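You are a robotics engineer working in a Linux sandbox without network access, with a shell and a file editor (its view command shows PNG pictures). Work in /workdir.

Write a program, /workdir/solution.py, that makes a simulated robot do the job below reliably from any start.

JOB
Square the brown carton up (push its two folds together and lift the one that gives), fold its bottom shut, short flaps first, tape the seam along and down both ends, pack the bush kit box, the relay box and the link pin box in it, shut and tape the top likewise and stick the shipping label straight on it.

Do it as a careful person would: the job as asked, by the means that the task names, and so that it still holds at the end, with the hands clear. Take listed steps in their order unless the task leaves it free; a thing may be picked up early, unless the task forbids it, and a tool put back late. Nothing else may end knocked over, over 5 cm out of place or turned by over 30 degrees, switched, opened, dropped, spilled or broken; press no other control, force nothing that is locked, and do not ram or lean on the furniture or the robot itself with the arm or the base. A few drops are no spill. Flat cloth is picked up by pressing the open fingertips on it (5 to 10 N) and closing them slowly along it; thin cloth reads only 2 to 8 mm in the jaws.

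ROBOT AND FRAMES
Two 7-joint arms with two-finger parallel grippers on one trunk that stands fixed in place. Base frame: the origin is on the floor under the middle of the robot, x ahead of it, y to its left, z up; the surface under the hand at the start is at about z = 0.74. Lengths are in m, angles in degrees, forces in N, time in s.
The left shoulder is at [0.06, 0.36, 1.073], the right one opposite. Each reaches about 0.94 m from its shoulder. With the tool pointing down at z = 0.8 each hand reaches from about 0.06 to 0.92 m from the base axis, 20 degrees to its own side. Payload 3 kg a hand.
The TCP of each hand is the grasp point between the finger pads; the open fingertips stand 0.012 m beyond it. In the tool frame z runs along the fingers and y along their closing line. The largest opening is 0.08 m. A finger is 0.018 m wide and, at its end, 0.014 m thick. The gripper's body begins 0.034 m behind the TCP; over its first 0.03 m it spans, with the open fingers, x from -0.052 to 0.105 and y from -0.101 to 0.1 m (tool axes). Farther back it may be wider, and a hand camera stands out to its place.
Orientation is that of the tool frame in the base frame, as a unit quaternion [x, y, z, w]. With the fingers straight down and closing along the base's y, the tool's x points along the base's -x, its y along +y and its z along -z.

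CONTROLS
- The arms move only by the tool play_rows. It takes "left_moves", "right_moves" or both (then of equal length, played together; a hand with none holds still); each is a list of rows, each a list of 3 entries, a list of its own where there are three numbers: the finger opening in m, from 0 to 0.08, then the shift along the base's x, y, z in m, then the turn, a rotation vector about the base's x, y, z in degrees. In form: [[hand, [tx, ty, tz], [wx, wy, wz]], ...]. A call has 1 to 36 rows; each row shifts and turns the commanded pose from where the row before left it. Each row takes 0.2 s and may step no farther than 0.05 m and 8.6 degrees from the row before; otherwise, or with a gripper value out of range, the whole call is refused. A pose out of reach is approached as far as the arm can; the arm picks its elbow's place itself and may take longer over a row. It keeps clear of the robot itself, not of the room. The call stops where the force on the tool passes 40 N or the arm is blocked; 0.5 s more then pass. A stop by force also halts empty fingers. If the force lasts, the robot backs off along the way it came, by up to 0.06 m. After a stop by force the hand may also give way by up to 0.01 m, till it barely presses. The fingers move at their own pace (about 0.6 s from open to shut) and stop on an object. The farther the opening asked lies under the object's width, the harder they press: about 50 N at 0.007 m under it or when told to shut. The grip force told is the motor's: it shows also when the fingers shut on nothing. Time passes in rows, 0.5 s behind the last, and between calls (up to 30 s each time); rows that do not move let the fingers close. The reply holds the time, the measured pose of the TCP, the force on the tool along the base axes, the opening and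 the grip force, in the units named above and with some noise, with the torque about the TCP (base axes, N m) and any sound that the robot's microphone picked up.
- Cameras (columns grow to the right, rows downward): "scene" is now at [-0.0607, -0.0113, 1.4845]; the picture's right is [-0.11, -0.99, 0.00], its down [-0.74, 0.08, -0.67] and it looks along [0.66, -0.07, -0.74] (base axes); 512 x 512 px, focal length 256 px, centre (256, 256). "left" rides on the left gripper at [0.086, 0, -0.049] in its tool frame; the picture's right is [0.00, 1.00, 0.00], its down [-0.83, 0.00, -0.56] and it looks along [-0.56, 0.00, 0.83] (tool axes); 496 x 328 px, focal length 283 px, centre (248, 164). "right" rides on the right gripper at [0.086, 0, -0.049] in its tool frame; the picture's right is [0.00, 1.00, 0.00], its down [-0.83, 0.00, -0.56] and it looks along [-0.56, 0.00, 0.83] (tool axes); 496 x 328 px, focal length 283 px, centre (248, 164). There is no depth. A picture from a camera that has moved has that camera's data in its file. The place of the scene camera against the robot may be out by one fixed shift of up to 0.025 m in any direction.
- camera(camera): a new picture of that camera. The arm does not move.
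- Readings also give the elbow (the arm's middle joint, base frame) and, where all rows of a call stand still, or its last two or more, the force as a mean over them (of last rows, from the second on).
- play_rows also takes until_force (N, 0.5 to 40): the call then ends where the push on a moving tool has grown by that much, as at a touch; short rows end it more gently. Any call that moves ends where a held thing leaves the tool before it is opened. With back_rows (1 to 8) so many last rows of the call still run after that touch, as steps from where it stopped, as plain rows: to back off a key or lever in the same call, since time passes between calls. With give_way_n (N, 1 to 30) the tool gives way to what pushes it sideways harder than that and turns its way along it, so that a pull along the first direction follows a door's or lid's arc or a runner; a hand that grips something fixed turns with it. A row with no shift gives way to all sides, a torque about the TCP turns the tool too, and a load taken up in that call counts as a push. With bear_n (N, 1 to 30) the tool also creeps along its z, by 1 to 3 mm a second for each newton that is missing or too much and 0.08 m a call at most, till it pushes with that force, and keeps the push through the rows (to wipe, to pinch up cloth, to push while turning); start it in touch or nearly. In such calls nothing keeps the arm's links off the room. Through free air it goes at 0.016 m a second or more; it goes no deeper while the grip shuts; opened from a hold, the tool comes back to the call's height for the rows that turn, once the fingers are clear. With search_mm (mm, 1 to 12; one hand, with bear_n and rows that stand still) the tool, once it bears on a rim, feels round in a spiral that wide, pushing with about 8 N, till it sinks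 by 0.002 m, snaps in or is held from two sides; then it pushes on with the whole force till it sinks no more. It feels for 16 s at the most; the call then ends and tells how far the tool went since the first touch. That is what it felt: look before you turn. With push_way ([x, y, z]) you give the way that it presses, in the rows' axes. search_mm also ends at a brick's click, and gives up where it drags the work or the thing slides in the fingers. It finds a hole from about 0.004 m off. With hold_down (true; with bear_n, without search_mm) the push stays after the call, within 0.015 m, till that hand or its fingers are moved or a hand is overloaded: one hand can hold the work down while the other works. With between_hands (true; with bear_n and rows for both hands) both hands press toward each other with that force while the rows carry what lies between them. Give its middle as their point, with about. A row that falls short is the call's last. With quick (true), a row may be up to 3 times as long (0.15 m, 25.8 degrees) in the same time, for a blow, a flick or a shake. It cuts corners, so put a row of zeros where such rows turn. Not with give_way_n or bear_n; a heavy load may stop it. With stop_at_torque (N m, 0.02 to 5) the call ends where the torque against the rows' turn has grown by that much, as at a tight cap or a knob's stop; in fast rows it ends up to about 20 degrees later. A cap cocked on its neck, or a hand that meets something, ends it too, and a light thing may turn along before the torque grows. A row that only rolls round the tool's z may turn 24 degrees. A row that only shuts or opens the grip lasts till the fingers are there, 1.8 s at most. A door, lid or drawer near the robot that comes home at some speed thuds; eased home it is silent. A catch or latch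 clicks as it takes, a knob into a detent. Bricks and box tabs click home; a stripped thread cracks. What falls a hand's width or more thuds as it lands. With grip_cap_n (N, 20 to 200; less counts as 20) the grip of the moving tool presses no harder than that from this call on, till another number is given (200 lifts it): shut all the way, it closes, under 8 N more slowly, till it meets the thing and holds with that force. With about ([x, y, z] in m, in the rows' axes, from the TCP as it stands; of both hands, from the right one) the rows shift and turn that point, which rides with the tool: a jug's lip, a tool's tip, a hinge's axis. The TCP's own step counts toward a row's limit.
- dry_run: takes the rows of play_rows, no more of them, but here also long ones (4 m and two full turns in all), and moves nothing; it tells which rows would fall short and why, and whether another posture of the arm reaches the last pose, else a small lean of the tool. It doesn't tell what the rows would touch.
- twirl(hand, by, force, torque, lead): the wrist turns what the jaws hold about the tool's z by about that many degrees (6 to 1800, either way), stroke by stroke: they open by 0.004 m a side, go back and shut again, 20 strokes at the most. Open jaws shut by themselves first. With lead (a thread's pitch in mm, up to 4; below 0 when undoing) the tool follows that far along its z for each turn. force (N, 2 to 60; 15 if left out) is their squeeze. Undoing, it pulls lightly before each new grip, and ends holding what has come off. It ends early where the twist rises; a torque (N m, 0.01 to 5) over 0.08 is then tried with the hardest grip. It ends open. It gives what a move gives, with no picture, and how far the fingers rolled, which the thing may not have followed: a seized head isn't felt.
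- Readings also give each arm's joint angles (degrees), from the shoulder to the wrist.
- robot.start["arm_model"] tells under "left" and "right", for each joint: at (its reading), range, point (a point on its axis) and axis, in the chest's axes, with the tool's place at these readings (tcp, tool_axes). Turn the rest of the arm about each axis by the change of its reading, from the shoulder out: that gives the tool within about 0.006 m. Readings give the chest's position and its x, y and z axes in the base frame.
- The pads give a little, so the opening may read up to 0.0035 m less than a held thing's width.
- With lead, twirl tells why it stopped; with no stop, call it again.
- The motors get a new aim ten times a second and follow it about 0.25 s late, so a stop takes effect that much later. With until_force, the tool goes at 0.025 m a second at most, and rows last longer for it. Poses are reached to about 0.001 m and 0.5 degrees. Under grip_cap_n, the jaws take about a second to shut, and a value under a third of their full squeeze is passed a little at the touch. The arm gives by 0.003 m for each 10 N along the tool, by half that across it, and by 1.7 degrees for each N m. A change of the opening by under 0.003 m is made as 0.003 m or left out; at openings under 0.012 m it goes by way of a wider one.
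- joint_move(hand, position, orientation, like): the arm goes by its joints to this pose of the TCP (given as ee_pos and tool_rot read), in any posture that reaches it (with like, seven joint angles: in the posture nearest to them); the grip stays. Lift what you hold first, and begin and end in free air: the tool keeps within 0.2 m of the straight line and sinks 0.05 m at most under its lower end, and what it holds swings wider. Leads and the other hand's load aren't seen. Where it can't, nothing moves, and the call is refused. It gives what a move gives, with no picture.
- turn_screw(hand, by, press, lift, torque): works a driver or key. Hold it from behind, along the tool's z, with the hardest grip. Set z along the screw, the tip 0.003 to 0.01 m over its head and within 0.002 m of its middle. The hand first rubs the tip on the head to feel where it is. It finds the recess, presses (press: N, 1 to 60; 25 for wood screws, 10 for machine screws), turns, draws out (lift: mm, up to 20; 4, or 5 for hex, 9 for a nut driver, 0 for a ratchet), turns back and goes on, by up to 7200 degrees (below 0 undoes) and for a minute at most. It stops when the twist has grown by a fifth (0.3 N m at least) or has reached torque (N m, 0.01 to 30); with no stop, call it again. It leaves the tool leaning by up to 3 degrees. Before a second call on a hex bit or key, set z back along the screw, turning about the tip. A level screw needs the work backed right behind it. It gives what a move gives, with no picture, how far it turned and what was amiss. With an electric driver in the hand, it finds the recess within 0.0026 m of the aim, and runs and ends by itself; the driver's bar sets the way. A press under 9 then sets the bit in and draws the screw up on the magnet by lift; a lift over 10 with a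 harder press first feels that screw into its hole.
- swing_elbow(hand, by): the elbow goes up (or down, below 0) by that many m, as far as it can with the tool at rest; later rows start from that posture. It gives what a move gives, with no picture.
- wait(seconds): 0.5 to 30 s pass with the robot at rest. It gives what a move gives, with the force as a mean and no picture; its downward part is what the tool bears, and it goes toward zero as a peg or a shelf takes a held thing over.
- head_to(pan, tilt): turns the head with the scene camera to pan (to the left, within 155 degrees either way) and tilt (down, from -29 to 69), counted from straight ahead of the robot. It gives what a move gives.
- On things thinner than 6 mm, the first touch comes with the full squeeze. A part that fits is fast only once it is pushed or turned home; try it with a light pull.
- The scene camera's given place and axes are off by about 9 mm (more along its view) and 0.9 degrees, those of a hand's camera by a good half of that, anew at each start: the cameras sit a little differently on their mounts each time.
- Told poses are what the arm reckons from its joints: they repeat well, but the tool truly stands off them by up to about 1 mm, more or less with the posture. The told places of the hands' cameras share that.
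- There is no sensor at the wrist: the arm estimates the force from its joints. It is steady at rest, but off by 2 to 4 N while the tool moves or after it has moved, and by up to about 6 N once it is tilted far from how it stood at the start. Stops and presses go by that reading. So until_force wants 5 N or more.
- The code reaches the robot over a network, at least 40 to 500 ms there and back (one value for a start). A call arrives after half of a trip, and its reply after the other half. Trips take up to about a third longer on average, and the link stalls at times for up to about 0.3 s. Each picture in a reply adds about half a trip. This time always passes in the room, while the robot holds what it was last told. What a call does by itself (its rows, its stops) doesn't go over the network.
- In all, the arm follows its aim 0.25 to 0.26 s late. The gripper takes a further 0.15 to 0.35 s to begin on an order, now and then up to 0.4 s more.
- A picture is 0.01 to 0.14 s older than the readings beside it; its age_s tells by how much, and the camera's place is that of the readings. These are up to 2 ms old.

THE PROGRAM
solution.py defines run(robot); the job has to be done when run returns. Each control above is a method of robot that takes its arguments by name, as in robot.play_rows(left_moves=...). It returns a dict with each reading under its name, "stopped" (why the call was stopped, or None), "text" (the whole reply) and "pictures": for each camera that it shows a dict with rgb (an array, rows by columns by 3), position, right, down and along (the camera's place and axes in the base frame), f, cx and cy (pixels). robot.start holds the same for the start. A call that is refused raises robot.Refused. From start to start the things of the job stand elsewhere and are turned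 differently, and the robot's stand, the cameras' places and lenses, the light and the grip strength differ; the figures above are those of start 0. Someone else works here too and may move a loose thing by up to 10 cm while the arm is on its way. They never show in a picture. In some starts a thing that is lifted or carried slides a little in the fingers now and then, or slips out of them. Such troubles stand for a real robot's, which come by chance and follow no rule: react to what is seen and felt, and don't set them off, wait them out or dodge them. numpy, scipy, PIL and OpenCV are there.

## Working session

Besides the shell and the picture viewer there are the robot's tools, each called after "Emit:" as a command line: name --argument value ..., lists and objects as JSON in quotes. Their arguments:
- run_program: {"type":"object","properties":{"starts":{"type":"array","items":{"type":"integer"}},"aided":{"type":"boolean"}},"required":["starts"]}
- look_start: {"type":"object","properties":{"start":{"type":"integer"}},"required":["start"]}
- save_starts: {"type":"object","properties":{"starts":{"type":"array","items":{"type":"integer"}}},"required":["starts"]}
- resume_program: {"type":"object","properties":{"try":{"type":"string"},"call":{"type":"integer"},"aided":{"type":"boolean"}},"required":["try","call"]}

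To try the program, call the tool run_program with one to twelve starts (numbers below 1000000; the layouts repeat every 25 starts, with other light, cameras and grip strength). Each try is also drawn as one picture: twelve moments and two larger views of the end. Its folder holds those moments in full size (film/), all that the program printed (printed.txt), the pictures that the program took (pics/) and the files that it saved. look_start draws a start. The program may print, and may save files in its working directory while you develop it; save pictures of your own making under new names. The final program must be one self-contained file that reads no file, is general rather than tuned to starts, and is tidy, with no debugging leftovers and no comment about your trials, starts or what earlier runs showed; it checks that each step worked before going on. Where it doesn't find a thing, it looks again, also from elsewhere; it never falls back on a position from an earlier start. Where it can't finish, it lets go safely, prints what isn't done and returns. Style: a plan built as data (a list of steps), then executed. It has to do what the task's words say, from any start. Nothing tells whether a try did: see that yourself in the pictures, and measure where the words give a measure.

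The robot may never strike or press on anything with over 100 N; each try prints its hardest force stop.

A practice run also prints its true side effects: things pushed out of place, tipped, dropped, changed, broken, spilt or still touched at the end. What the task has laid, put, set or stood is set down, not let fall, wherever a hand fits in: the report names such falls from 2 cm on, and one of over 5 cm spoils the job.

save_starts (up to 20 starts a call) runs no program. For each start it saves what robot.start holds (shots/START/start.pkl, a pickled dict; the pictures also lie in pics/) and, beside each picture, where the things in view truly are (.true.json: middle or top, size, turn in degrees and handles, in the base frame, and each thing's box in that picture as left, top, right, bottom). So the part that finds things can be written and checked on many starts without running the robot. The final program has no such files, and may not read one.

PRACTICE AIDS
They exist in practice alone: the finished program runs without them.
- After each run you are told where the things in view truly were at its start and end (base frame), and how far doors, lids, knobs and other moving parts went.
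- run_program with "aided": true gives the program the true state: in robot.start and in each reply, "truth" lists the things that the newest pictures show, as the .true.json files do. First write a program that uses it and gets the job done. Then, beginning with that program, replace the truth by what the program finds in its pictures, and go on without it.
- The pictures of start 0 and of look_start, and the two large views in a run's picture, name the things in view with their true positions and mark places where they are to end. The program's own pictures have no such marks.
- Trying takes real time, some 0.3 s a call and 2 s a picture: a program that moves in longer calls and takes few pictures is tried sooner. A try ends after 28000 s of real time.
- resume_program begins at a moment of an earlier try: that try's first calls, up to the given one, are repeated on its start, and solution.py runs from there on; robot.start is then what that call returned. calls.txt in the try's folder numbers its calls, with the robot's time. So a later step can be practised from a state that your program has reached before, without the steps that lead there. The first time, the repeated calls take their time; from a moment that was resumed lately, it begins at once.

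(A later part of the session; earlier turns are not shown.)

```bash
cd /workdir && sed -n 401,768p main/e_job.py
```

```text
        arms.go("right", right(-12, 0.06, 48),
                *(right(angle, 0.057) for angle in (12, 30, 50, 72, 92)), step=0.008)
        arms.both(lambda hand: [raised(arms.aim[hand], 0.08)], step=0.02)
        carton = scene.inspect_carton(left=42, right=42, short=85)
        require(min(carton.left, carton.right) > 28, "the long flaps have sprung back")

    # ----- Taping --------------------------------------------------------------------------------

    def lay_gun_over(self):
        """Grip a gun that stands on its edge, and lean it so far that it lies down hub upward."""
        arms, handle = self.arms, self.scene.inspect_handle()
        pose = Pose(middle(handle, 0.003) + way(handle.yaw) * 0.008, tool(handle.yaw, 20), 0.06)
        self.pick_up("gun's handle", "left", pose, 0.027, FULL_GRIP)
        leaning = turn(way(handle.yaw), 44 if handle.dip < -STEEP_HANDLE else -44) @ pose.R
        arms.go("left", Pose(pose.p + UP * 0.06), Pose(R=leaning), step=0.01, spin=5)
        self.set_down("left", Pose(vec(*pose.p[:2], TABLE + 0.068), leaning))
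        arms.go("left", Pose(grip=0.07))
        self.back_out("left")

    def find_gun(self):
        """Measure the gun as it lies on its side, where it may first have to be laid."""
        with suppress(Trouble):
            return self.scene.inspect("tape gun", "left")
        self.lay_gun_over()
        return self.scene.inspect("tape gun", "left")

    def take_gun(self):
        """Lift the gun; gives how it first sat in the fingers."""
        arms, scene = self.arms, self.scene
        arms.rest("right")
        gun = self.find_gun()
        pose = absolute(GUN_HOLD, gun)._replace(grip=0.06)
        self.pick_up("tape gun", "left", pose, 0.02, FULL_GRIP)
        self.gun_home = self.gun_home or gun
        self.taken_at["left"] = absolute(GUN_HOLD, self.gun_home)
        gripped = scene.in_fingers("tape gun", "left", GUN_HOLD)
        arms.go("left", raised(arms.aim["left"], 0.03), step=0.01)
        arms.rise("left")
        return gripped

    def hold_down(self):
        self.arms.press("right", -UP, HOLDING_FORCE - self.arms.force("right")[2], 0.0004)

    def tape_is_cut(self):
        """Whether the snap of the blade was heard later than the rip of the roll."""
        return self.arms.heard.rfind("snap") > self.arms.heard.rfind("rip")

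    def tape(self):
        """Hold the flaps shut and run the gun up one end, along the seam and down the other."""
        arms, scene, carton = self.arms, self.scene, self.scene.carton
        ahead, aside = way(carton.yaw), way(carton.yaw + 90)
        felt = np.zeros(3)

        def roll(stages, onto=None, give=0.0011):
            poses = [taping_pose(carton, *stage, hold=hold) for stage in stages]
            if onto is not None:
                arms.press("left", onto, ROLLER_FORCE, give)
                felt[:] = arms.aim["left"].p - poses[0].p
            arms.go("left", *(pose._replace(p=pose.p + felt) for pose in poses), step=0.005,
                    spin=2.5)

        gripped = self.take_gun()
        arms.go("left", taping_pose(carton, -0.16, 0.1, -10, 0.15))
        holding = [pressing_pose(on_top(carton, 0.05, 0, height), carton.yaw + heading, tilt, grip)
                   for heading, tilt, height, grip in HOLDING]
        arms.reach("right", holding[0], POSTURES["holding"]["right"])
        arms.go("right", *holding[1:], step=0.005, spin=5, ramp=True)
        self.hold_down()
        arms.go("left", taping_pose(carton, -0.165, 0.03, -12, 0.05))
        hold = slipped(GUN_HOLD, gripped, scene.in_fingers("tape gun", "left", GUN_HOLD))
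        arms.heard = ""
        roll(STROKE["approach"])
        roll(STROKE["near end"], ahead)
        roll(STROKE["onto the top"], -UP, 0.0004)
        behind = pressing_pose(on_top(carton, -0.02, -0.045, -0.006), carton.yaw + 80, 45, 0.06)
        arms.go("right", raised(arms.aim["right"], 0.02), step=0.005)
        arms.go("right", Pose(arms.aim["right"].p + UP * 0.01 - aside * 0.1, behind.R))
        roll(STROKE["seam"])
        arms.go("right", raised(behind, 0.034))
        arms.go("right", behind, step=0.01)
        self.hold_down()
        roll(STROKE["round the edge"])
        roll(STROKE["far end"], -ahead)
        for stage in STROKE["cutting"]:
            if not self.tape_is_cut():
                roll([stage])
        roll(STROKE["away"])
        require(self.tape_is_cut() or "rip" not in arms.heard, "the tape is not cut")
        arms.go("right", raised(behind, 0.05))
        arms.rest("right")
        arms.go("left", taping_pose(carton, 0.05, 0.1, 0, 0.08))

    def return_gun(self):
        """Lay the gun where it first lay; if it has fallen elsewhere, fetch it from there."""
        home = self.gun_home
        for _ in range(2):
            if "left" in self.taken_at:
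                self.put_back("left")
                self.scene.places["tape gun"] = home
            gun = self.find_gun()
            if np.linalg.norm(middle(gun) - middle(home)) < 0.025 and abs(gun.yaw - home.yaw) < 15:
                return
            self.take_gun()
        raise Trouble("the gun is not in its place")

    def check_tape(self):
        carton = self.scene.inspect_carton(left=90, right=90, short=90)
        require(min(carton.left, carton.right) > 75, "the tape does not hold the flaps")
        self.scene.inspect_tape()

    # ----- Turning over and packing --------------------------------------------------------------

    def turn_over(self):
        """Clamp the carton between the hands and tip it forward, a quarter turn at a time."""
        arms, scene = self.arms, self.scene
        carton = scene.carton
        x, y, _ = self.choose_site(packing_poses, self.site, scene.obstacles("carton"))
        half_height = (carton.z + CARD / 2 - TABLE) / 2

        def clamp(*stages, **options):
            arms.both(lambda hand: [clamping_pose(hand, *stage) for stage in stages], **options)

        def tip(offset, halves, roll, tilts):
            stages = []
            for angle in range(0, 91, 15):
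                height = halves[0] * sin(angle) + halves[1] * cos(angle) + 0.015
                point = vec(x, y, TABLE + height) + turn(LEFT, angle) @ offset
                stages.append((point, 0, roll + angle, np.interp(angle, (0, 90), tilts), CLAMP))
            clamp(*stages, step=0.02, spin=6)
            clamp((point - UP * 0.015, 0, roll + 90, tilts[1], CLAMP),
                  (point - UP * 0.015, 0, roll + 90, tilts[1], -0.008), step=0.004)
            return point - UP * 0.015

        first = on_top(carton, -0.045, 0, -0.028)
        for hand in HANDS:
            arms.travel(hand, clamping_pose(hand, first, carton.yaw, 0, 30, -0.04),
                        POSTURES["turning"][hand])
        clamp((first + UP * 0.08, carton.yaw, 0, 20, -0.03), (first, carton.yaw, 0, 12, -0.015))
        clamp((first, carton.yaw, 0, 12, CLAMP), (first + UP * 0.015, carton.yaw, 0, 12, CLAMP),
              step=0.005)
        require((arms.force("left") - arms.force("right"))[1] > 10,
                "the carton is not between the hands")
        offset = vec(-0.045, 0, first[2] - TABLE - half_height)
        point = tip(offset, (HALF_LENGTH, half_height), 0, (12, 0))
        second = vec(x + 0.004, y, point[2])
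        clamp((second, 0, 90, 0, -0.008), step=0.02)
        clamp((second, 0, 90, 0, CLAMP), step=0.005)
        point = tip(vec(0.004, 0, 0.045), (half_height, HALF_LENGTH), 90, (0, -14))
        clamp((point + UP * 0.02, 0, 180, -14, -0.03), (point + UP * 0.2, 0, 180, -14, -0.08))
        scene.carton = Carton(x, y, 0, HINGES["top"])
        scene.inspect_carton()

    def spread_flaps(self):
        """Bend both long flaps out, so that a hand fits in between them."""
        arms, scene = self.arms, self.scene
        carton = scene.carton

        def inside(hand, angle):
            return flap_pose(carton, hand, angle, 0.058, 20, inside=True)

        start = {"left": max(carton.left, 0) + 10, "right": max(carton.right, 0) + 10}
        for hand in HANDS:
            arms.travel(hand, inside(hand, start[hand]), POSTURES["long flaps"][hand])
        arms.both(lambda hand: [raised(inside(hand, start[hand]), 0.04), inside(hand, start[hand])],
                  step=0.025)
        arms.both(lambda hand: [inside(hand, angle)
                                for angle in (-15, -30, -45, -60, -80, -100, -80, -60, -40)],
                  step=0.01)
        arms.both(lambda hand: [raised(arms.aim[hand], 0.1)], step=0.03)
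        carton = scene.inspect_carton(left=-30, right=-30)
        require(max(carton.left, carton.right) < -15, "the long flaps have sprung back")

    def packing_grasp(self, name):
        """The grasp for lowering a box into the carton, or None if it lies badly for that."""
        hand, grasp = PACKING[name][:2]
        place = self.scene.locate(name)
        grasp = grasp._replace(side=180 * round((-90 * SIDE[hand] - place.yaw) / 180))
        pose = box_pose(place, grasp)
        fits = (abs(wrap(place.yaw - 90, 180)) < 45 and self.arms.can_reach(hand, pose)
                and clearance([pose], self.scene.obstacles(name)) > 0.008 and self.untried(pose))
        return grasp if fits else None

    def pack(self, name):
        """Carry a box to its place in the middle of the carton, lying across it."""
        arms, scene = self.arms, self.scene
        hand = PACKING[name].hand
        arms.rest(other(hand))
        if name not in scene.places and scene.in_carton(name, hand):
            return
        for moves_left in (2, 1, 0):
            if self.packing_grasp(name):
                scene.inspect(name, hand, -90 * SIDE[hand])
            grasp = self.packing_grasp(name)
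            if grasp:
                break
            require(moves_left, f"the {name} lies badly")
            self.set_aside(name)
        carton, place = scene.carton, scene.places[name]
        heading = carton.yaw - 90 * SIDE[hand]
        x, y, _ = middle(carton) + way(heading) * PACKING[name].across
        goal = place._replace(x=x, y=y, yaw=heading - grasp.side, z=TABLE + 2 * CARD)
        hold = relative(box_pose(place, grasp), place)
        self.pick_up(name, hand, box_pose(place, grasp), place.size[1], BOX_GRIP)
        over = carton.z + FLAP + 0.015
        beside = place._replace(y=np.clip(place.y, y - 0.34, y + 0.34), z=TABLE + CARRY_HEIGHT)
        arms.go(hand, *(absolute(hold, at) for at in (
            place._replace(z=beside.z), beside, beside._replace(z=over), goal._replace(z=over))))
        carried = scene.in_fingers(name, hand, hold, place.size)
        require(abs(carried.dip) < 13, f"the {name} has turned in the fingers")
        slip = carried.x + sin(carried.dip) * place.size[2] / 2
        if abs(slip) > 0.0035:
            hold = hold._replace(p=hold.p - AHEAD * slip)
        arms.go(hand, absolute(hold, goal._replace(z=over)))
        self.lower_in(name, absolute(hold, goal), way(heading))
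        self.let_go(hand, 0.012, 0.2)
        require(scene.in_carton(name, hand), f"the {name} is not in the carton")

    def lower_in(self, name, pose, across):
        """Lower a box into the carton; where it catches, try a little to either side."""
        hand = PACKING[name].hand
        for nudge in (0, 0.004, -0.004):
            nudged = pose._replace(p=pose.p + across * nudge)
            self.arms.go(hand, raised(nudged, 0.102), step=0.02)
            if self.set_down(hand, nudged) < PACKING[name].leeway:
                return
        raise Trouble(f"the {name} does not go down")

    def raise_flaps(self):
        """Push the spread long flaps back up."""
        arms, scene = self.arms, self.scene
        carton = scene.carton

        def outside(hand, angle, radius=0.06):
            return flap_pose(carton, hand, angle, radius, 42)

        for hand in HANDS:
            arms.travel(hand, outside(hand, -68, 0.078), POSTURES["long flaps"][hand])
        arms.both(lambda hand: [outside(hand, -68, 0.078)])
        arms.both(lambda hand: [outside(hand, angle)
                                for angle in (-68, -45, -25, -5, 10, -10, -25)], step=0.01)
        arms.both(lambda hand: [raised(arms.aim[hand], 0.06)])
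        carton = scene.inspect_carton(yaw=carton.yaw + 180, left=-7, right=-7)
        require(min(carton.left, carton.right) > -20, "the long flaps have sprung back")

    # ----- Labelling -----------------------------------------------------------------------------

    def take_label(self):
        """Pinch the end that stands out over the feeder, and draw the label off; gives the hold."""
        arms = self.arms
        arms.rest("left")
        label = self.scene.inspect("label", "right")
        self.label_home = self.label_home or label
        require(np.linalg.norm(middle(label) - middle(self.label_home)) < 0.03,
                "the label is no longer on the feeder")
        poses = drawing_poses(label)
        arms.travel("right", poses[0], POSTURES["label"]["right"])
        arms.go("right", poses[0])
        arms.go("right", *poses[1:3], step=0.008)
        arms.go("right", poses[3], least=10, ramp=True)
        arms.grasp("right", FULL_GRIP)
        arms.go("right", *poses[4:], step=0.005, least=2)
        return label_hold(label)

    def lay_label(self):
        """Lay the label beside the tape, far end first, and hold that end while letting go."""
        arms, scene = self.arms, self.scene
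        if self.label_home and scene.label_on_carton():
            return
        goal = label_place(scene.carton)
        hold = self.take_label()
        arms.go("right", raised(arms.aim["right"], 0.04), label_pose(goal, hold, -0.01, 0.11, 45))
        view = scene.view_of("left", middle(goal, 0.08), goal.yaw + 35, 0.33, 45)
        hold = relative(hold, scene.in_fingers("held label", "right", hold, view=view))
        arms.go("right", *(label_pose(goal, hold, *stage) for stage in LAYING), step=0.005, spin=3)
        arms.reach("left", dabbing_pose(goal, 0.08, 0.07, 232, 38), POSTURES["label"]["left"])
        arms.go("left", dabbing_pose(goal, 0.04, 0.02, 232, 38))
        arms.go("left", dabbing_pose(goal, 0.04, -0.004, 232, 38), step=0.005)
        arms.go("right", Pose(grip=0.012))
        arms.go("right", label_pose(goal, hold, -0.075, 0.024, 50),
                label_pose(goal, hold, -0.1, 0.04, 45), step=0.005)
        arms.rest("right")
        arms.go("left", raised(arms.aim["left"], 0.03), step=0.006)

    def press_label(self):
        """Press the label down all over, and check that it lies straight."""
        arms, scene = self.arms, self.scene
        label = scene.label_on_carton()
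        require(label, "the label is not on the carton")
        arms.reach("left", dabbing_pose(label, 0.044, 0.04), POSTURES["label"]["left"])
        for grip, direction in ((0.014, -1), (0.044, 1)):
            arms.go("left", *(dabbing_pose(label, along * direction, height)._replace(grip=grip)
                              for along in np.linspace(-0.044, 0.044, 5)
                              for height in (0.014, -0.004, -0.004, 0.014)), step=0.007)
        label = scene.label_on_carton()
        require(label and abs(label.yaw - scene.carton.yaw) < 6, "the label lies askew")


# ---------------------------------------------------------------------------------------------
# The plan
# ---------------------------------------------------------------------------------------------

ATTEMPTS = 6

# After a step has failed, the work is taken up again `back` steps before it.
Step = namedtuple("Step", "goal action arguments back", defaults=((), 0))


def closing(face):
    return [
        Step("turn the carton's ends to the hands", Job.swivel, (90,)),
        Step(f"fold the short {face} flaps", Job.fold_short_flaps, back=1),
        Step("turn the carton for taping", Job.swivel, (TAPING,)),
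        Step(f"fold the long {face} flaps", Job.fold_long_flaps),
        Step(f"tape the {face}", Job.tape),
        Step("put the tape gun back", Job.return_gun),
        Step(f"make sure of the {face} tape", Job.check_tape, back=2),
    ]


PLAN = [
    Step("find the things", Job.survey),
    Step("move the boxes out of the way", Job.clear_boxes),
    Step("make room round the flat carton", Job.slide_flat),
    Step("move the boxes that it hemmed in", Job.clear_boxes, (True,)),
    Step("square the carton up", Job.square_up, back=2),
    *closing("bottom"),
    Step("turn the carton over", Job.turn_over),
    Step("spread the top flaps", Job.spread_flaps),
    *(Step(f"pack the {name}", Job.pack, (name,)) for name in PACKING),
    Step("raise the top flaps", Job.raise_flaps),
    *closing("top"),
    Step("lay the label on the top", Job.lay_label),
    Step("press the label down", Job.press_label, back=1),
    Step("draw the hands clear", Job.withdraw),
]


def get_clear(job):
    """Whether the hands got free after a failed step."""
    for _ in range(ATTEMPTS):
        try:
            job.recover()
            return True
        except (Trouble, job.arms.robot.Refused) as trouble:
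            print(f"Could not get clear: {trouble}")
    return False


def execute(job, plan):
    """Work through the plan, trying again after trouble; gives the steps that were not done."""
    index, failures = 0, Counter()
    while index < len(plan):
        step = plan[index]
        try:
            step.action(job, *step.arguments)
            index += 1
        except (Trouble, job.arms.robot.Refused) as trouble:
            print(f"Could not {step.goal}: {trouble}")
            failures[index] += 1
            if not get_clear(job) or failures[index] == ATTEMPTS:
                break
            index -= step.back
    return plan[index:]


def run(robot):
    left_over = execute(Job(robot), PLAN)
    print("Not done: " + "; ".join(step.goal for step in left_over) if left_over else "All done.")
```

```bash
cd /workdir && cat main/b_vision.py
```

```text
# ---------------------------------------------------------------------------------------------
# The things of the job, as convex parts whose outline can be matched with a picture
# ---------------------------------------------------------------------------------------------

# Shares of red, green and blue, with the light balanced so that the table is grey.
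GREY = np.full(3, 1 / 3)
COLOURS = {"grey": GREY, "beige": vec(0.379, 0.334, 0.287), "brown": vec(0.41, 0.335, 0.255),
           "orange": vec(0.5, 0.32, 0.18), "red": vec(0.58, 0.22, 0.2),
           "yellow": vec(0.47, 0.39, 0.14), "green": vec(0.26, 0.42, 0.32),
           "blue": vec(0.23, 0.3, 0.47)}

CARD = 0.0035
HALF_LENGTH, HALF_WIDTH = 0.11375, 0.0785
FLAP = 0.075
FEEDER_HEIGHT = 0.075
HALF_LABEL = (0.057, 0.038)
LABEL_PINCH = 0.025

# The ways in which each box can lie, upright first: its length, its width and its height.
BOXES = {"relay box": [(0.044, 0.05, 0.036), (0.044, 0.036, 0.05), (0.036, 0.05, 0.044)],
         "bush kit box": [(0.09, 0.052, 0.036), (0.09, 0.036, 0.052)],
         "link pin box": [(0.085, 0.036, 0.03), (0.085, 0.03, 0.036)]}

# Where a rigid thing is: the middle of its foot, its heading, how far its nose dips and, for a
# box, its size as it lies.
Place = namedtuple("Place", "x y yaw z dip size", defaults=(TABLE, 0.0, None))

# The squared-up carton: its middle, the heading of its seam, the height of the long flaps'
# hinges, its shear, and how far each upper flap is folded in from upright.
Carton = namedtuple("Carton", "x y yaw z skew left right short", defaults=(0.0, 0.0, 0.0, 0.0))

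# parts(place) lists convex parts; the thing looks the same after a turn by `period`. A camera
# aims `height` over its foot from `distance`. Its blocks are (x, y, half x, half y, height).
Thing = namedtuple("Thing", "colour parts period foot height distance blocks")


def middle(place, height=0.0):
    return vec(place.x, place.y, place.z + height)


def orientation(place):
    return turn(UP, place.yaw) @ turn(LEFT, place.dip)


def relative(pose, place):
    """A hand's pose in the frame of a thing."""
    return Pose((pose.p - middle(place)) @ orientation(place), orientation(place).T @ pose.R)


def absolute(hold, place):
    """The hand's pose that brings a thing, held like this, to a place."""
    return Pose(middle(place) + orientation(place) @ hold.p, orientation(place) @ hold.R)


def slipped(hold, before, after):
    """The new hold on a thing that first seemed to be at one place and now at another."""
    return absolute(relative(hold, after), before)


def rigid(*parts):
    return lambda place: [middle(place) + part @ orientation(place).T for part in parts]


def flat_panels():
    """The upper faces of the flat carton's four walls and of their flaps."""
    panels = []
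    for first, last, reach in (((-0.185, 0.0033), (0.035, 0.0033), 0.1268),
                               ((0.035, 0.0033), (0.185, 0.0085), 0.1252),
                               ((-0.035, 0.0098), (0.185, 0.0098), 0.1268),
                               ((-0.185, 0.0046), (-0.035, 0.0098), 0.1252)):
        for more, half in ((0.0015, 0.0505), (-0.0025, reach)):
            panels.append(np.array([(x + end * more, y, z) for y in (-half, half)
                                    for end, (x, z) in ((-1, first), (1, last))]))
    return panels


def box_parts(place):
    length, width, height = place.size
    corners = block((-length / 2, length / 2), (-width / 2, width / 2), (0.002, height - 0.0013))
    return rigid(corners)(place)


def carton_parts(carton):
    along = way(carton.yaw)
    across = way(carton.yaw + 90 - carton.skew)
    hinges = [middle(carton) + along * HALF_LENGTH * a + across * HALF_WIDTH * b
              for a in (-1, 1) for b in (-1, 1)]
    parts = [np.array(hinges + [corner - UP * (carton.z - TABLE) for corner in hinges])]
    for outward, reach, span, drop, angle in (
            (across, HALF_WIDTH, along * (HALF_LENGTH - CARD), 0.0, carton.left),
            (-across, HALF_WIDTH, along * (HALF_LENGTH - CARD), 0.0, carton.right),
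            (along, HALF_LENGTH, across * (HALF_WIDTH - CARD), CARD, carton.short),
            (-along, HALF_LENGTH, across * (HALF_WIDTH - CARD), CARD, carton.short)):
        hinge = middle(carton, -drop) + outward * (reach - CARD / 2)
        length = (UP * cos(angle) - outward * sin(angle)) * FLAP
        face = (UP * sin(angle) + outward * cos(angle)) * CARD / 2
        parts.append(hinge + block((-1, 1), (0, 1), (-1, 1)) @ np.array([span, length, face]))
    return parts


def hanging_label():
    """The label as it hangs from the fingers, counted from where their tips pinch it."""
    first, strips = -AHEAD * LABEL_PINCH, []
    for droop in (0, 10, 15):
        last = first + vec(cos(droop), 0, -sin(droop)) * HALF_LABEL[0] * 2 / 3
        strips.append(np.array([end + LEFT * HALF_LABEL[1] * side
                                for end in (first, last) for side in (-1, 1)]))
        first = last
    return strips


GUN_HANDLE = block((-0.1503, -0.0229), (-0.027, -0.006), (0.015, 0.0416))
GUN_HUB = np.array([vec(0.0363, 0.0099, 0.0533) + way(k) * 0.036 for k in range(0, 360, 15)])
GUN_GRIP = vec(-0.06, -0.0165, 0.032)
GUN_ROLLER = vec(0.141, -0.048, 0.029)

# A gun that stands on its edge is known by its handle. That rises toward the roll: steeply where
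# the gun rests on the roll, and gently where it rests on the roller.
EDGEWISE_HANDLE = block((-0.0637, 0.0637), (-0.0133, 0.0133), (-0.0105, 0.0105))
STEEP_HANDLE = 14

THINGS = {
    "flat carton": Thing("brown", rigid(*flat_panels()), 180, TABLE, 0.01, 0.5,
                         [(0, 0, 0.188, 0.127, 0.013)]),
    "carton": Thing("brown", carton_parts, 180, None, -0.04, 0.46, []),
    "tape gun": Thing("red", rigid(GUN_HANDLE, GUN_HUB), 360, TABLE, 0.045, 0.32,
                      [(-0.087, -0.0165, 0.066, 0.012, 0.044), (0.036, 0.008, 0.055, 0.055, 0.058),
                       (0.11, -0.035, 0.044, 0.028, 0.058)]),
    "gun's handle": Thing("red", rigid(EDGEWISE_HANDLE), 180, TABLE + 0.025, 0.0, 0.36, []),
    "label": Thing("white", rigid(block((-0.057, 0.057), (-0.038, 0.038), (0,))), 180,
                   TABLE + FEEDER_HEIGHT, 0.0, 0.24,
                   [(0.027, 0, 0.06, 0.059, FEEDER_HEIGHT), (0, 0, *HALF_LABEL, FEEDER_HEIGHT)]),
    "held label": Thing("white", rigid(*hanging_label()), 180, None, 0.0, 0.33, []),
    "relay box": Thing("yellow", box_parts, 180, TABLE, 0.02, 0.24, []),
    "bush kit box": Thing("blue", box_parts, 180, TABLE, 0.02, 0.24, []),
    "link pin box": Thing("green", box_parts, 180, TABLE, 0.02, 0.24, []),
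}


# ---------------------------------------------------------------------------------------------
# Vision
# ---------------------------------------------------------------------------------------------

class Camera:
    """What is learnt about one camera: how it really sits, and how it sees the table's grey."""

    def __init__(self, name):
        self.name = name
        self.mount = np.zeros(6)
        self.doubt = np.repeat((0.018, 0.014) if name == "scene" else (0.005, 0.008), 3)
        self.table = None


class View:
    """One picture, with the geometry that ties it to the base frame."""

    def __init__(self, camera, picture, opening=None):
        self.camera = camera
        self.position = np.array(picture["position"], float)
        self.axes = np.column_stack([picture[key] for key in ("right", "down", "along")])
        self.focal = picture["f"]
        self.centre = vec(picture["cx"], picture["cy"]) - 0.5
        rgb = cv2.GaussianBlur(np.asarray(picture["rgb"], np.float32), (0, 0), 0.7)
        self.size = rgb.shape[:2]
        self.free = np.ones(self.size, bool) if opening is None else ~self.fingers(opening)
        if camera.table is None:
            camera.table = self.table_colour(rgb)
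        self.rgb = rgb / camera.table
        self.chroma = (self.rgb + 0.04) / (self.rgb.sum(2, keepdims=True) + 0.12)

    def fingers(self, opening):
        """The pixels that the camera's own hand may cover."""
        lean = turn(LEFT, -CAMERA_LEAN) @ axes(LEFT, UP)
        covered = np.zeros(self.size, np.uint8)
        for side in (-1, 1):
            finger = np.vstack([
                block((-0.014, 0.014), (opening / 2 - 0.005, opening / 2 + 0.02), (0.017,)),
                block((-0.017, 0.017), (opening / 2 - 0.005, opening / 2 + 0.04), (-0.034,))])
            local = (finger * vec(1, side, 1) - CAMERA_AT) @ lean
            pixels = self.centre + self.focal * local[:, :2] / local[:, 2:]
            cv2.fillConvexPoly(covered, cv2.convexHull(pixels.round().astype(np.int32)), 1)
        return cv2.dilate(covered, np.ones((15, 15), np.uint8)) > 0

    def table_colour(self, rgb):
        """The commonest colour on the table top, apart from the warm ones."""
        spots = block(np.arange(0.58, 0.93, 0.015), np.arange(-0.5, 0.5, 0.015), (TABLE,))
        samples = self.sample(rgb, spots)[self.shows(self.project(spots))]
        samples = samples[samples[:, 2] > 0.87 * samples[:, 0]]
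        require(len(samples) > 30, f"the {self.camera.name} camera does not show the table")
        tints = np.log(samples + 5)
        tints -= 0.8 * tints.mean(1, keepdims=True)
        alike = np.linalg.norm(tints[:, None] - tints, axis=2) < 0.07
        return np.median(samples[alike[alike.sum(1).argmax()]], axis=0)

    def project(self, points, mount=None):
        mount = self.camera.mount if mount is None else mount
        local = (points - self.position) @ self.axes - mount[:3]
        local = local + np.cross(local, mount[3:])
        return self.centre + self.focal * local[:, :2] / np.maximum(local[:, 2:], 0.02)

    def ground(self, pixel, height):
        """The point at this height that a pixel shows."""
        mount = self.camera.mount
        local = np.r_[(pixel - self.centre) / self.focal, 1]
        ray = self.axes @ (local - np.cross(local, mount[3:]))
        origin = self.position + self.axes @ mount[:3]
        return origin + ray * (height - origin[2]) / min(ray[2], -0.05)

    def shows(self, pixels, border=3):
        """Which pixels lie in the picture and clear of the fingers."""
        columns, rows = pixels.round().astype(int).T
        inside = ((columns >= border) & (columns < self.size[1] - border)
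                  & (rows >= border) & (rows < self.size[0] - border))
        return inside & self.free[rows * inside, columns * inside]

    def sample(self, image, points):
        columns, rows = self.project(points).round().astype(int).T
        return image[np.clip(rows, 0, self.size[0] - 1), np.clip(columns, 0, self.size[1] - 1)]

    def mask(self, *colours):
        """The pixels that are closer to one of these colours than to any other."""
        if colours == ("white",):
            return (self.rgb.min(2) > 1.35) & self.free
        distances = [np.linalg.norm(self.chroma - value, axis=2) for value in COLOURS.values()]
        wanted = [list(COLOURS).index(colour) for colour in colours]
        return np.isin(np.argmin(distances, axis=0), wanted) & self.free

    def likeness(self, colour):
        """A picture that is about 1 on this colour and 0 round it, and the same times brightness."""
        if colour == "white":
            return np.float32(np.dstack([self.rgb[..., 2] / 1.6] * 2))
        if colour == "red":
            hue = np.clip((self.chroma[..., 0] - self.chroma[..., 1]) / 0.33, 0, 1.2)
        else:
            line = COLOURS[colour] - GREY
            along = (self.chroma - GREY) @ line / (line @ line)
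            aside = np.linalg.norm(self.chroma - GREY - along[..., None] * line, axis=2)
            penalty = np.maximum(aside / np.linalg.norm(line) - 0.45, 0)
            hue = np.clip(np.clip(along, 0, 1.2) - 2 * penalty, 0, None)
        return np.float32(np.dstack([hue, hue * self.rgb.mean(2)]))

    def cover(self, parts):
        """The pixels that the parts would cover."""
        covered = np.zeros(self.size, np.uint8)
        for part in parts:
            corners = np.clip(self.project(part) * 16, -1e5, 1e5).round().astype(np.int32)
            cv2.fillConvexPoly(covered, cv2.convexHull(corners), 1, shift=4)
        return covered > 0

    def outline(self, parts):
        """Visible points of the parts' joint outline: weights on their corners, and normals."""
        pixels = self.project(np.vstack(parts))
        weights, normals, first = [], [], 0
        for part in parts:
            own = pixels[first:first + len(part)]
            hull = first + cv2.convexHull(np.float32(own), returnPoints=False)[:, 0]
            for a, b in zip(hull, np.roll(hull, -1)):
                edge = pixels[b] - pixels[a]
                length = np.linalg.norm(edge)
                count = int(min(length / 3 + 0.5, 120))
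                for share in (np.arange(count) + 0.5) / max(count, 1):
                    weights.append(np.zeros(len(pixels)))
                    weights[-1][[a, b]] = 1 - share, share
                    normals.append(vec(edge[1], -edge[0]) / length)
            first += len(part)
        weights, normals = np.reshape(weights, (-1, len(pixels))), np.reshape(normals, (-1, 2))
        points = weights @ pixels
        keep = self.shows(points, 5)
        columns, rows = ((points + 2.5 * normals) * keep[:, None]).round().astype(int).T
        keep &= ~self.cover(parts)[rows, columns]
        return weights[keep], normals[keep]


def edge_offsets(likeness, points, normals, reach):
    """How far out along each normal the colour ends, and whether it clearly does."""
    steps = np.arange(-reach - 2, reach + 2.01, 0.5)
    lines = points[:, None] + normals[:, None] * steps[:, None]
    beside = normals[:, None, ::-1] * (1, -1)
    samples = sum(cv2.remap(likeness, np.float32(lines + beside * shift), None, cv2.INTER_LINEAR,
                            borderMode=cv2.BORDER_REPLICATE) for shift in (-1, 0, 1)) / 3
    hue, amount = samples[..., 0], samples[..., 1]
    drop = hue[:, :-8] - hue[:, 8:]
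    slope = np.maximum(amount[:, 3:-5] - amount[:, 5:-3], 0)
    steps = steps[4:-4]
    best = np.argmax(drop * np.exp(-0.5 * (steps / reach) ** 2), axis=1)
    near = slope ** 2 * (abs(steps - steps[best, None]) <= 2)
    return near @ steps / (near.sum(1) + 1e-9), drop[np.arange(len(best)), best] > 0.25


def fit(views, thing, guess, doubt, calibrate=False, reaches=(18, 12, 8, 5, 4, 3, 3)):
    """Move the thing's model until its outline lies on the colour edges in all the views.

    `doubt` gives the spread of each free entry of the guess. With `calibrate` the cameras'
    mounts are fitted too. Gives the result and the share of the outline that was matched.
    """
    cameras = list(dict.fromkeys(view.camera for view in views)) if calibrate else []
    spread = np.concatenate([list(doubt.values())] + [camera.doubt for camera in cameras])
    prior = np.concatenate([[getattr(guess, key) for key in doubt], np.zeros(6 * len(cameras))])
    values = np.concatenate([prior[:len(doubt)]] + [camera.mount for camera in cameras])
    likenesses = [view.likeness(thing.colour) for view in views]

    def unpack(values):
        mounts = dict(zip(cameras, values[len(doubt):].reshape(-1, 6)))
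        return guess._replace(**dict(zip(doubt, values))), mounts

    def corners(values):
        place, mounts = unpack(values)
        points = np.vstack(thing.parts(place))
        return [view.project(points, mounts.get(view.camera)) for view in views]

    share = 0.0
    for reach in reaches:
        parts, now = thing.parts(unpack(values)[0]), corners(values)
        nudged = [corners(values + 0.01 * nudge) for nudge in np.diag(spread)]
        slopes, misses, total = [], [], 0
        for index, view in enumerate(views):
            weights, normals = view.outline(parts)
            if len(weights):
                offsets, clear = edge_offsets(likenesses[index], weights @ now[index], normals,
                                              reach)
                moves = [(weights @ (moved[index] - now[index]) * normals).sum(1) * 100
                         for moved in nudged]
                slopes.append(np.transpose(moves)[clear])
                misses.append(offsets[clear])
                total += len(weights)
        if total < 20:
            return guess, 0.0
        slopes, misses, change = np.vstack(slopes), np.concatenate(misses), np.zeros(len(values))
        for scale in (reach, reach / 2, reach / 4):
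            trust = 0.2 / (1 + ((misses - slopes @ change) / scale) ** 2)
            change = np.linalg.solve(slopes.T * trust @ slopes + np.eye(len(values)),
                                     slopes.T * trust @ misses + (prior - values) / spread)
        values = values + change * spread
        share = np.sum(abs(misses - slopes @ change) < 1.5) / total
        for camera, mount in unpack(values)[1].items():
            camera.mount = mount
    return unpack(values)[0], share


def centroid(mask):
    moments = cv2.moments(np.uint8(mask), True)
    return vec(moments["m10"], moments["m01"]) / max(moments["m00"], 1)


def blobs(mask, join):
    """The patches of a mask, largest first; pieces less than `join` pixels apart count as one."""
    mask = np.uint8(cv2.blur(np.float32(mask), (3, 3)) > 0.4)
    size = 2 * int(join / 2) + 1
    labels = cv2.connectedComponents(cv2.dilate(mask, np.ones((size, size), np.uint8)))[1] * mask
    areas = np.bincount(labels.ravel())[1:]
    return [labels == index + 1 for index in np.argsort(-areas)[:20] if areas[index] >= 15]


def filled(blob):
    """A patch with its print and other gaps filled in."""
    hull = cv2.convexHull(cv2.findNonZero(np.uint8(blob)))
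    return cv2.fillConvexPoly(np.zeros(blob.shape, np.uint8), hull, 1) > 0


def sketch(view, name, guess, allowed):
    """Roughly where the thing is, from the patch of its colour that its shape covers best.

    Only places that `allowed(x, y)` accepts count. Gives None where no patch fits.
    """
    thing = THINGS[name]
    height = guess.z + thing.height
    scale = view.focal / np.linalg.norm(view.ground(view.centre, height) - view.position)
    best, best_overlap = None, 0.5
    for blob in blobs(view.mask(thing.colour), scale * (0.06 if name == "tape gun" else 0.008)):
        blob = blob if name == "tape gun" else filled(blob) & view.free
        spot = view.ground(centroid(blob), height)
        if not allowed(*spot[:2]):
            continue
        place = guess._replace(x=spot[0], y=spot[1])
        for yaw in np.arange(0, thing.period, 10.0):
            place = place._replace(yaw=yaw)
            for _ in range(2):
                cover = view.cover(thing.parts(place)) & view.free
                shift = (spot - view.ground(centroid(cover), height)) * cover.any()
                place = place._replace(x=place.x + shift[0], y=place.y + shift[1])
            cover = view.cover(thing.parts(place)) & view.free
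            overlap = np.sum(cover & blob) / np.sum(cover | blob)
            if overlap > best_overlap:
                best, best_overlap = place, overlap
            if overlap < 0.15 and thing.period == 180:
                break
    return best


def placings(views, carton):
    """The two places round about where the carton's corners fall best on its colour."""
    corners = np.vstack(carton_parts(carton._replace(x=0, y=0, yaw=0)))
    corners += 0.1 * (corners.mean(0) - corners)
    masks = [cv2.blur(np.float32(view.mask("brown", "orange")), (7, 7)) for view in views]
    offsets = np.arange(-0.165, 0.17, 0.015)
    spots = block(carton.x + offsets, carton.y + offsets, (0,))
    found = []
    for yaw in carton.yaw + np.arange(-90, 90, 10):
        points = np.vstack(spots[:, None] + corners @ turn(UP, yaw).T)
        hits = sum(view.sample(mask, points) for view, mask in zip(views, masks))
        scores = hits.reshape(len(spots), -1).mean(1)
        x, y, _ = spots[scores.argmax()]
        found.append((scores.max(), carton._replace(x=x, y=y, yaw=yaw)))
    return [place for _, place in sorted(found)[-2:]]


def table_edges(view):
    """The table's near edge (x) and its left and right edges (y), from the head camera."""
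    xs, ys = np.arange(0.4, 1.1, 0.005), np.arange(-0.9, 0.9, 0.005)
    spots = block(xs, ys, (TABLE,))
    shade = view.sample(view.rgb.mean(2), spots).reshape(len(ys), len(xs))
    tint = view.sample(np.linalg.norm(view.chroma - GREY, axis=2), spots).reshape(shade.shape)
    step = np.median((shade[:, 4:] - shade[:, :-4])[abs(ys) < 0.5], axis=0)
    near = xs[2 + np.argmax(step * (xs[2:-2] < 0.66))]
    unlike = np.maximum(abs(np.log(shade + 0.01)) / 0.35, tint / 0.03) > 1
    off_table = unlike[:, (xs > near + 0.02) & (xs < near + 0.5)].mean(1)
    edges = []
    for side in (1, -1):
        outward, flags = ys[::side] * side, off_table[::side]
        jump = [flags[i:i + 8].mean() - flags[i - 12:i].mean() if 0.45 < y < 0.85 else -1
                for i, y in enumerate(outward)]
        edges.append(side * outward[np.argmax(jump)])
    return near, edges[0], edges[1]


def board_foot(view):
    """Where the leaflet's board meets the table; it faces against the place's heading."""
    xs, ys = np.arange(0.82, 1.25, 0.005), np.arange(-0.55, 0.55, 0.005)
    white = view.sample(view.rgb.min(2), block(xs, ys, (TABLE,))).reshape(len(ys), len(xs)) > 1.25
    patches = [patch for patch in blobs(white, 3) if patch.any(1).sum() > 45]
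    if not patches:
        return None
    rows = patches[0].any(1)
    front = np.column_stack([xs[patches[0][rows].argmax(1)], ys[rows], TABLE + 0 * ys[rows]])
    on_line = max((abs((front - point) @ way(yaw)) < 0.008
                   for point in front[::4] for yaw in range(-30, 31, 2)), key=np.sum)
    x, y, _ = front[on_line].T
    slope, offset = np.polyfit(y, x, 1)
    centre = (y[0] + y[-1]) / 2
    return Place(offset + slope * centre, centre, -np.degrees(np.arctan(slope)))
```

```bash
cd /workdir && cat main/dev.py; cat tools/B; sed -n '283,335p' runs/105_start14/calls.txt | cut -c1-200; ls runs/105_start14/pics | sed -n '1,400p' | tr '\n' ' '
```

```text
# ======================= development harness (not part of the final program) ==================
import os, pickle, time, base64, traceback, zlib
_log = open('log.txt', 'w', buffering=1)
def print(*a): _log.write(' '.join(str(x) for x in a) + '\n')
def r3(v, k=3): return str(np.round(np.asarray(v, float), k).tolist()).replace(' ', '')
def ri(v): return str(np.round(np.asarray(v, float)).astype(int).tolist()).replace(' ', '')
SHOTS = []
class Spy:
    def __init__(s, robot, n=0):
        s.robot = robot; s.start = robot.start; s.Refused = robot.Refused; s.n = n; s.truth = {}; s.last = dict(robot.start); s.verbose = s.trace = False
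    def __getattr__(s, name):
        if name.startswith('__'): raise AttributeError(name)
        def call(**kw):
            try: rep = getattr(s.robot, name)(**kw)
            except s.Refused as e:
                print('   REFUSED', name, str(e)[:80]); raise
            finally: s.n += 1
            s.last.update(rep)
            if name == 'camera':
                t = rep.get('truth') or []; t = t['things'] if isinstance(t, dict) else t
                s.truth.update({x['name']: x for x in t}); c = kw['camera']; p = dict(rep['pictures'][c])
                p['rgb'] = cv2.imencode('.png', p['rgb'])[1]
                SHOTS.append(dict(n=s.n, camera=c, picture=p, opening=s.last.get(c + '_grip_width'), truth={x['name']: x for x in t}, step=STEP[0], hand=[s.last.get(c + k) for k in ('_ee_pos', '_tool_rot')]))
            snd = [l[7:].strip() for l in rep['text'].split('\n') if l.startswith('heard')]
            if snd and (s.verbose or any(w.strip() != 'rip' for x in snd for w in x.split(','))): print('   #%d heard' % s.n, *snd)
            if rep['stopped'] and 'as was asked' not in rep['stopped']: print('   #%d STOP' % s.n, rep['stopped'][:90], ri(s.last['left_wrist_force']), ri(s.last['right_wrist_force']))
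            for k in rep:
                if 'out of reach' in k: print('   #%d FAR' % s.n, k[:5], str(rep[k])[:60], ri(s.last[k.split()[0] + '_joint angles']))
            if s.verbose and name != 'camera': print('   #%d' % s.n, name[:4], *['%s %s F%s g%.3f q%s' % (h[0], r3(s.last[h + '_ee_pos']), ri(s.last[h + '_wrist_force']), s.last[h + '_grip_width'], ri(s.last[h + '_joint angles'])) for h in HANDS if h + '_moves' in kw or kw.get('hand') == h])
            return rep
        return call
STEP = ['']; SPY = [None]
def true_place(name):
    T = SPY[0].truth
    if name == 'flat carton':
        t = T.get('brown carton inside')
        if t: u, a = way(t['yaw']), way(t['yaw'] + 90); p = vec(*t['top']) + 0.075 * u + 0.045 * a; return p[0], p[1], t['yaw']
    t = T.get({'tape gun': 'red tape gun', 'label': 'shipping label'}.get(name, name))
    if t and 'centre' in t: return t['centre'][0], t['centre'][1], t['yaw'] + 90 * (name in ('label', 'relay box'))
def true_carton():
    T = SPY[0].truth; o = []
    t = T.get('brown carton inside')
    if t: o.append('%s %d' % (r3(t['top']), t['yaw']))
    for k in ('bottom', 'top'):
        o.append(k[0] + ':' + ','.join('%d' % T[n]['now'] if n in T else '-' for n in ('brown carton %s %s flap' % (w, k) for w in ('front', 'back', 'left', 'right'))))
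    if 'brown carton left wall' in T: o.append('w%d' % T['brown carton left wall']['now'])
    return ' '.join(o)
_fit = fit
def fit(views, thing, guess, doubt, *a, **kw):
    place, share = _fit(views, thing, guess, doubt, *a, **kw)
    name = next((n for n, t in THINGS.items() if t is thing), '?'); t = true_place(name) if SPY[0] else None
    if abs(guess.z) < 0.1: print('   held', name, r3(vec(place.x, place.y, place.z) * 1e3, 1), r3([place.yaw, place.dip], 1), 'q%.2f' % share)
    elif name == 'carton': print('   fit carton', r3(place[:2], 4), '%.1f z%.3f' % place[2:4], ri(place[4:]), 'q%.2f' % share, '| true', true_carton())
    else: print('   fit', name, r3(place[:2]), '%.1f' % place.yaw, 'q%.2f' % share, 'err %.1f %.1f %.1f' % ((place.x - t[0]) * 1e3, (place.y - t[1]) * 1e3, wrap(place.yaw - t[2], thing.period)) if t else '')
    return place, share
_move = Arms.move
def traced_move(self, paths, *a, **kw):
    if not SPY[0] or not SPY[0].trace or 'go' in vars(self) or STEP[0].startswith('tape') or 'until_force' in kw or 'bear_n' in kw: return _move(self, paths, *a, **kw)
    for goals in zip(*paths.values()):
        _move(self, {h: [g] for h, g in zip(paths, goals)}, *a, **kw)
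        if kw.get('step', 1) <= 0.02:
            self.robot.camera(camera='scene'); print('   #%d' % SPY[0].n, *['%s%s' % (h[0], ri(self.force(h))) for h in paths], true_carton())
    return False
Arms.move = traced_move
_press = Arms.press
def press(self, hand, direction, force, give):
    free, p0, out, go = self.force(hand), self.aim[hand].p, [], self.go
    def spy(*a, **k):
        go(*a, **k); out.append('%.0f:%.1f/%.1f' % ((self.aim[hand].p - p0) @ direction * 1e3, (free - self.force(hand)) @ direction, self.opening(hand) * 1e3))
        if SPY[0].trace: self.robot.camera(camera='scene'); print('      ', out[-1], 'r', ri(self.force('right')), true_carton())
    self.go = spy; tr = SPY[0].trace
    try: return _press(self, hand, direction, force, give)
    finally: del self.go; print('   press', hand[0], *out, 'r', ri(self.force('right')), 'G%.0f' % self.reading['left_grasp_force'])
Arms.press = press
_down = Job.set_down
def set_down(self, hand, pose):
    above = _down(self, hand, pose); print('   down %.0f mm' % (above * 1e3), ri(self.arms.force(hand))); return above
Job.set_down = set_down
_shows = Scene.tape_shows
def tape_shows(self, view, points):
    w = view.chroma[..., 0] - view.chroma[..., 2]; a = way(self.carton.yaw + 90) * 0.042; on, l, r = (view.sample(w, points + a * s) for s in (0, 1, -1))
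    print('   tape %.3f' % np.median(on - (l + r) / 2)); return _shows(self, view, points)
Scene.tape_shows = tape_shows
def save_shots(): pickle.dump(SHOTS, open('shots.pkl', 'wb'))

def pack_state(job):
    sc = job.scene
    return dict(aim={h: tuple(p) for h, p in job.arms.aim.items()}, job={k: v for k, v in vars(job).items() if k not in ('arms', 'scene', 'put_back', 'taken_at', 'gun_home', 'label_home', 'balked')}, home=job.gun_home and tuple(job.gun_home), taken={h: tuple(p) for h, p in job.taken_at.items()},
                scene={k: v for k, v in vars(sc).items() if k not in ('arms', 'cameras', 'views', 'places', 'carton', 'board')}, board=tuple(sc.board), places={k: tuple(v) for k, v in sc.places.items()},
                carton=sc.carton and tuple(sc.carton), cams={k: (c.mount, c.table) for k, c in sc.cameras.items()})
def unpack_state(job, st):
    sc = job.scene; job.arms.aim = {h: Pose(*p) for h, p in st['aim'].items()}; vars(job).update(st['job']); vars(sc).update(st['scene'])
    sc.board = Place(*st['board']) if 'board' in st else Place(sc.board[0], sum(sc.board[1:]) / 2, 0)
    job.gun_home = st.get('home') and Place(*st['home']); job.taken_at = {h: Pose(*p) for h, p in st.get('taken', {}).items()}
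    sc.places = {k: Place(*v[:5], v[5] if len(v) > 5 else BOXES.get(k, [None])[0]) for k, v in st['places'].items()}; sc.carton = st['carton'] and Carton(*st['carton'])
    for k, (m, t) in st['cams'].items(): sc.cameras[k].mount, sc.cameras[k].table = m, t
def run(robot):
    st = pickle.loads(base64.b64decode(STATE)) if STATE else None
    SPY[0] = robot = Spy(robot, st['n'] if st else 0); job = Job(robot); t0 = time.time(); first = [st['step'] if st else 0]; fails = [0]
    if st: unpack_state(job, st)
    def wrapped(i, step):
        def action(job, *a):
            if i < first[0] or i in SKIP: return
            first[0] = 0
            name = 'state%d.pkl' % i
            while os.path.exists(name): name = name[:-4] + 'r.pkl'
            pickle.dump({**pack_state(job), 'n': robot.n, 'step': i}, open(name, 'wb')); STEP[0] = step.goal; robot.verbose = i in VERBOSE; robot.trace = i in TRACE
            if i > LAST: raise SystemExit
            print('[%d] %s #%d t%.0f real %.0f' % (i, step.goal, robot.n, robot.last['clock'], time.time() - t0))
            try: step.action(job, *a)
            except Trouble as e:
                print('   TROUBLE #%d' % robot.n, e, '@', ','.join('%s:%d' % (f.name, f.lineno) for f in traceback.extract_tb(e.__traceback__)[1:3])); fails[0] += 1
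                if fails[0] >= TRIES: raise SystemExit
                raise
            if i == 0: print('   site', r3(job.site[:2]), 'table', r3([job.scene.near, job.scene.left, job.scene.right]), r3(job.scene.board[:3]))
        return step._replace(action=action)
    try: print('GAVE UP' if execute(job, [wrapped(i, s) for i, s in enumerate(PLAN)]) else 'DONE')
    except SystemExit: pass
    except Exception: print(traceback.format_exc()[-700:])
    print('end #%d t%.0f real %.0f' % (robot.n, robot.last['clock'], time.time() - t0)); save_shots()
_snap = Scene.snap
def snap(self, name):
    v = _snap(self, name); t = SPY[0].truth.pop('shipping label', None) if SPY[0] and 'label' in STEP[0] else None
    if t: e = vec(*t['centre']) - middle(label_place(self.carton)); print('   label #%d' % SPY[0].n, ri(vec(e @ way(self.carton.yaw), e @ way(self.carton.yaw + 90), e[2]) * 1e3), '%.0f' % wrap(t['yaw'] + 90 - self.carton.yaw, 180), t['tilt'], t['foot_top_z'])
    return v
Scene.snap = snap
_make_way = Arms.make_way
def make_way(self, hand, pose):
    d = cdist(hand_points(self.aim[hand]), hand_points(pose)).min()
    if d < 0.1: print('   hands %.3f apart' % d)
    _make_way(self, hand, pose)
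Arms.make_way = make_way
#!/usr/bin/env python
"""B [last=N] [v=1,2] [tries=N] [from=RUN:STEP] [skip=..] [extra=file]: builds the development solution.py"""
import sys,base64,pickle,ast,glob
o=dict(a.split('=') for a in sys.argv[1:]); st=None
if 'from' in o:
    r,k=o['from'].split(':'); d=glob.glob(f'/workdir/runs/{r}*')[0]; raw=open(f'{d}/state{k}.pkl','rb').read(); st=base64.b64encode(raw)
    print('resume',d.split('/')[-1],'call',pickle.loads(raw)['n'],'| calls.txt:',open(d+'/calls.txt').read().strip().split('\n')[-1][:60])
src=''.join(open(f'/workdir/main/{f}.py').read() for f in('a_base','b_vision','c_scene','d_poses','e_job','dev'))
src+=f"\nSTATE={st!r}\nLAST={o.get('last',99)}\nVERBOSE=[{o.get('v','')}]\nTRACE=[{o.get('t','')}]\nSKIP=[{o.get('skip','')}]\nTRIES={o.get('tries',4)}\n"+(open(o['extra']).read() if 'extra' in o else '')
ast.parse(src); open('/workdir/solution.py','w').write(src)
283 643.8 s play_rows
284 645.3 s play_rows
285 649.4 s joint_move
286 652.3 s play_rows
287 656.0 s play_rows
288 658.8 s play_rows
289 661.2 s joint_move
290 663.6 s joint_move
291 665.9 s play_rows
292 666.2 s camera
293 669.0 s joint_move
294 671.1 s play_rows
295 671.4 s camera
296 673.4 s joint_move
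297 675.2 s joint_move
298 675.5 s camera
299 678.3 s joint_move
300 680.5 s play_rows
301 680.8 s camera
302 682.0 s play_rows
303 682.3 s camera
304 685.5 s play_rows
305 686.9 s play_rows
306 688.5 s play_rows
307 690.1 s play_rows
308 692.6 s joint_move
309 694.5 s joint_move
310 695.4 s play_rows
311 695.7 s camera
312 697.8 s joint_move
313 698.8 s play_rows
314 699.1 s camera
315 701.5 s joint_move
316 702.9 s play_rows
317 703.2 s camera
318 706.0 s joint_move
319 707.0 s play_rows
320 707.3 s camera
321 710.4 s play_rows
322 712.2 s play_rows
323 713.9 s play_rows
324 715.5 s play_rows
325 717.9 s joint_move
326 720.3 s joint_move
327 722.0 s play_rows
328 722.3 s camera
329 725.2 s joint_move
330 727.0 s play_rows
331 727.2 s camera
332 729.6 s joint_move
333 731.0 s play_rows
334 731.3 s camera
335 733.5 s joint_move
000_left.json 000_left.png 000_right.json 000_right.png 000_scene.json 000_scene.png 006_scene.json 006_scene.png 007_scene.json 007_scene.png 010_left.json 010_left.png 014_right.json 014_right.png 020_right.json 020_right.png 025_right.json 025_right.png 032_left.json 032_left.png 037_left.json 037_left.png 041_scene.json 041_scene.png 044_right.json 044_right.png 051_left.json 051_left.png 057_left.json 057_left.png 077_right.json 077_right.png 092_left.json 092_left.png 104_scene.json 104_scene.png 107_left.json 107_left.png 112_left.json 112_left.png 125_left.json 125_left.png 136_left.json 136_left.png 154_left.json 154_left.png 157_right.json 157_right.png 169_left.json 169_left.png 173_right.json 173_right.png 190_left.json 190_left.png 194_right.json 194_right.png 209_left.json 209_left.png 212_right.json 212_right.png 224_left.json 224_left.png 227_right.json 227_right.png 244_left.json 244_left.png 247_right.json 247_right.png 259_left.json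 259_left.png 262_right.json 262_right.png 274_left.json 274_left.png 277_right.json 277_right.png 282_left.json 282_left.png 286_left.json 286_left.png 299_left.json 299_left.png 338_left.json 338_left.png 342_right.json 342_right.png 345_scene.json 345_scene.png 348_left.json 348_left.png 350_left.json 350_left.png 358_left.json 358_left.png 361_right.json 361_right.png 364_left.json 364_left.png 367_left.json 367_left.png 376_left.json 376_left.png 379_right.json 379_right.png 382_left.json 382_left.png 384_left.json 384_left.png 388_left.json 388_left.png 398_left.json 398_left.png 402_left.json 402_left.png 405_right.json 405_right.png 409_left.json 409_left.png 414_right.json 414_right.png 431_left.json 431_left.png 434_right.json 434_right.png 443_left.json 443_left.png 445_right.json 445_right.png 449_left.json 449_left.png 454_left.json 454_left.png 464_left.json 464_left.png 468_right.json 468_right.png 473_right.json 473_right.png 483_right.json 483_right.png 487_left.json 487_left.png 492_left.json 492_left.png 502_left.json 502_left.png 512_left.json 512_left.png 515_right.json 515_right.png 527_left.json 527_left.png 530_right.json 530_right.png 546_left.json 546_left.png 549_right.json 549_right.png 565_left.json 565_left.png 568_right.json 568_right.png 580_left.json 580_left.png 583_right.json 583_right.png 599_left.json 599_left.png 602_right.json 602_right.png 615_left.json 615_left.png 618_right.json 618_right.png 629_left.json 629_left.png 632_right.json 632_right.png 636_left.json 636_left.png 641_left.json 641_left.png 652_left.json 652_left.png 692_left.json 692_left.png 696_left.json 696_left.png 699_right.json 699_right.png 703_left.json 703_left.png 709_right.json 709_right.png 713_right.json 713_right.png 724_left.json 724_left.png 737_left.json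 737_left.png 749_left.json 749_left.png 
```

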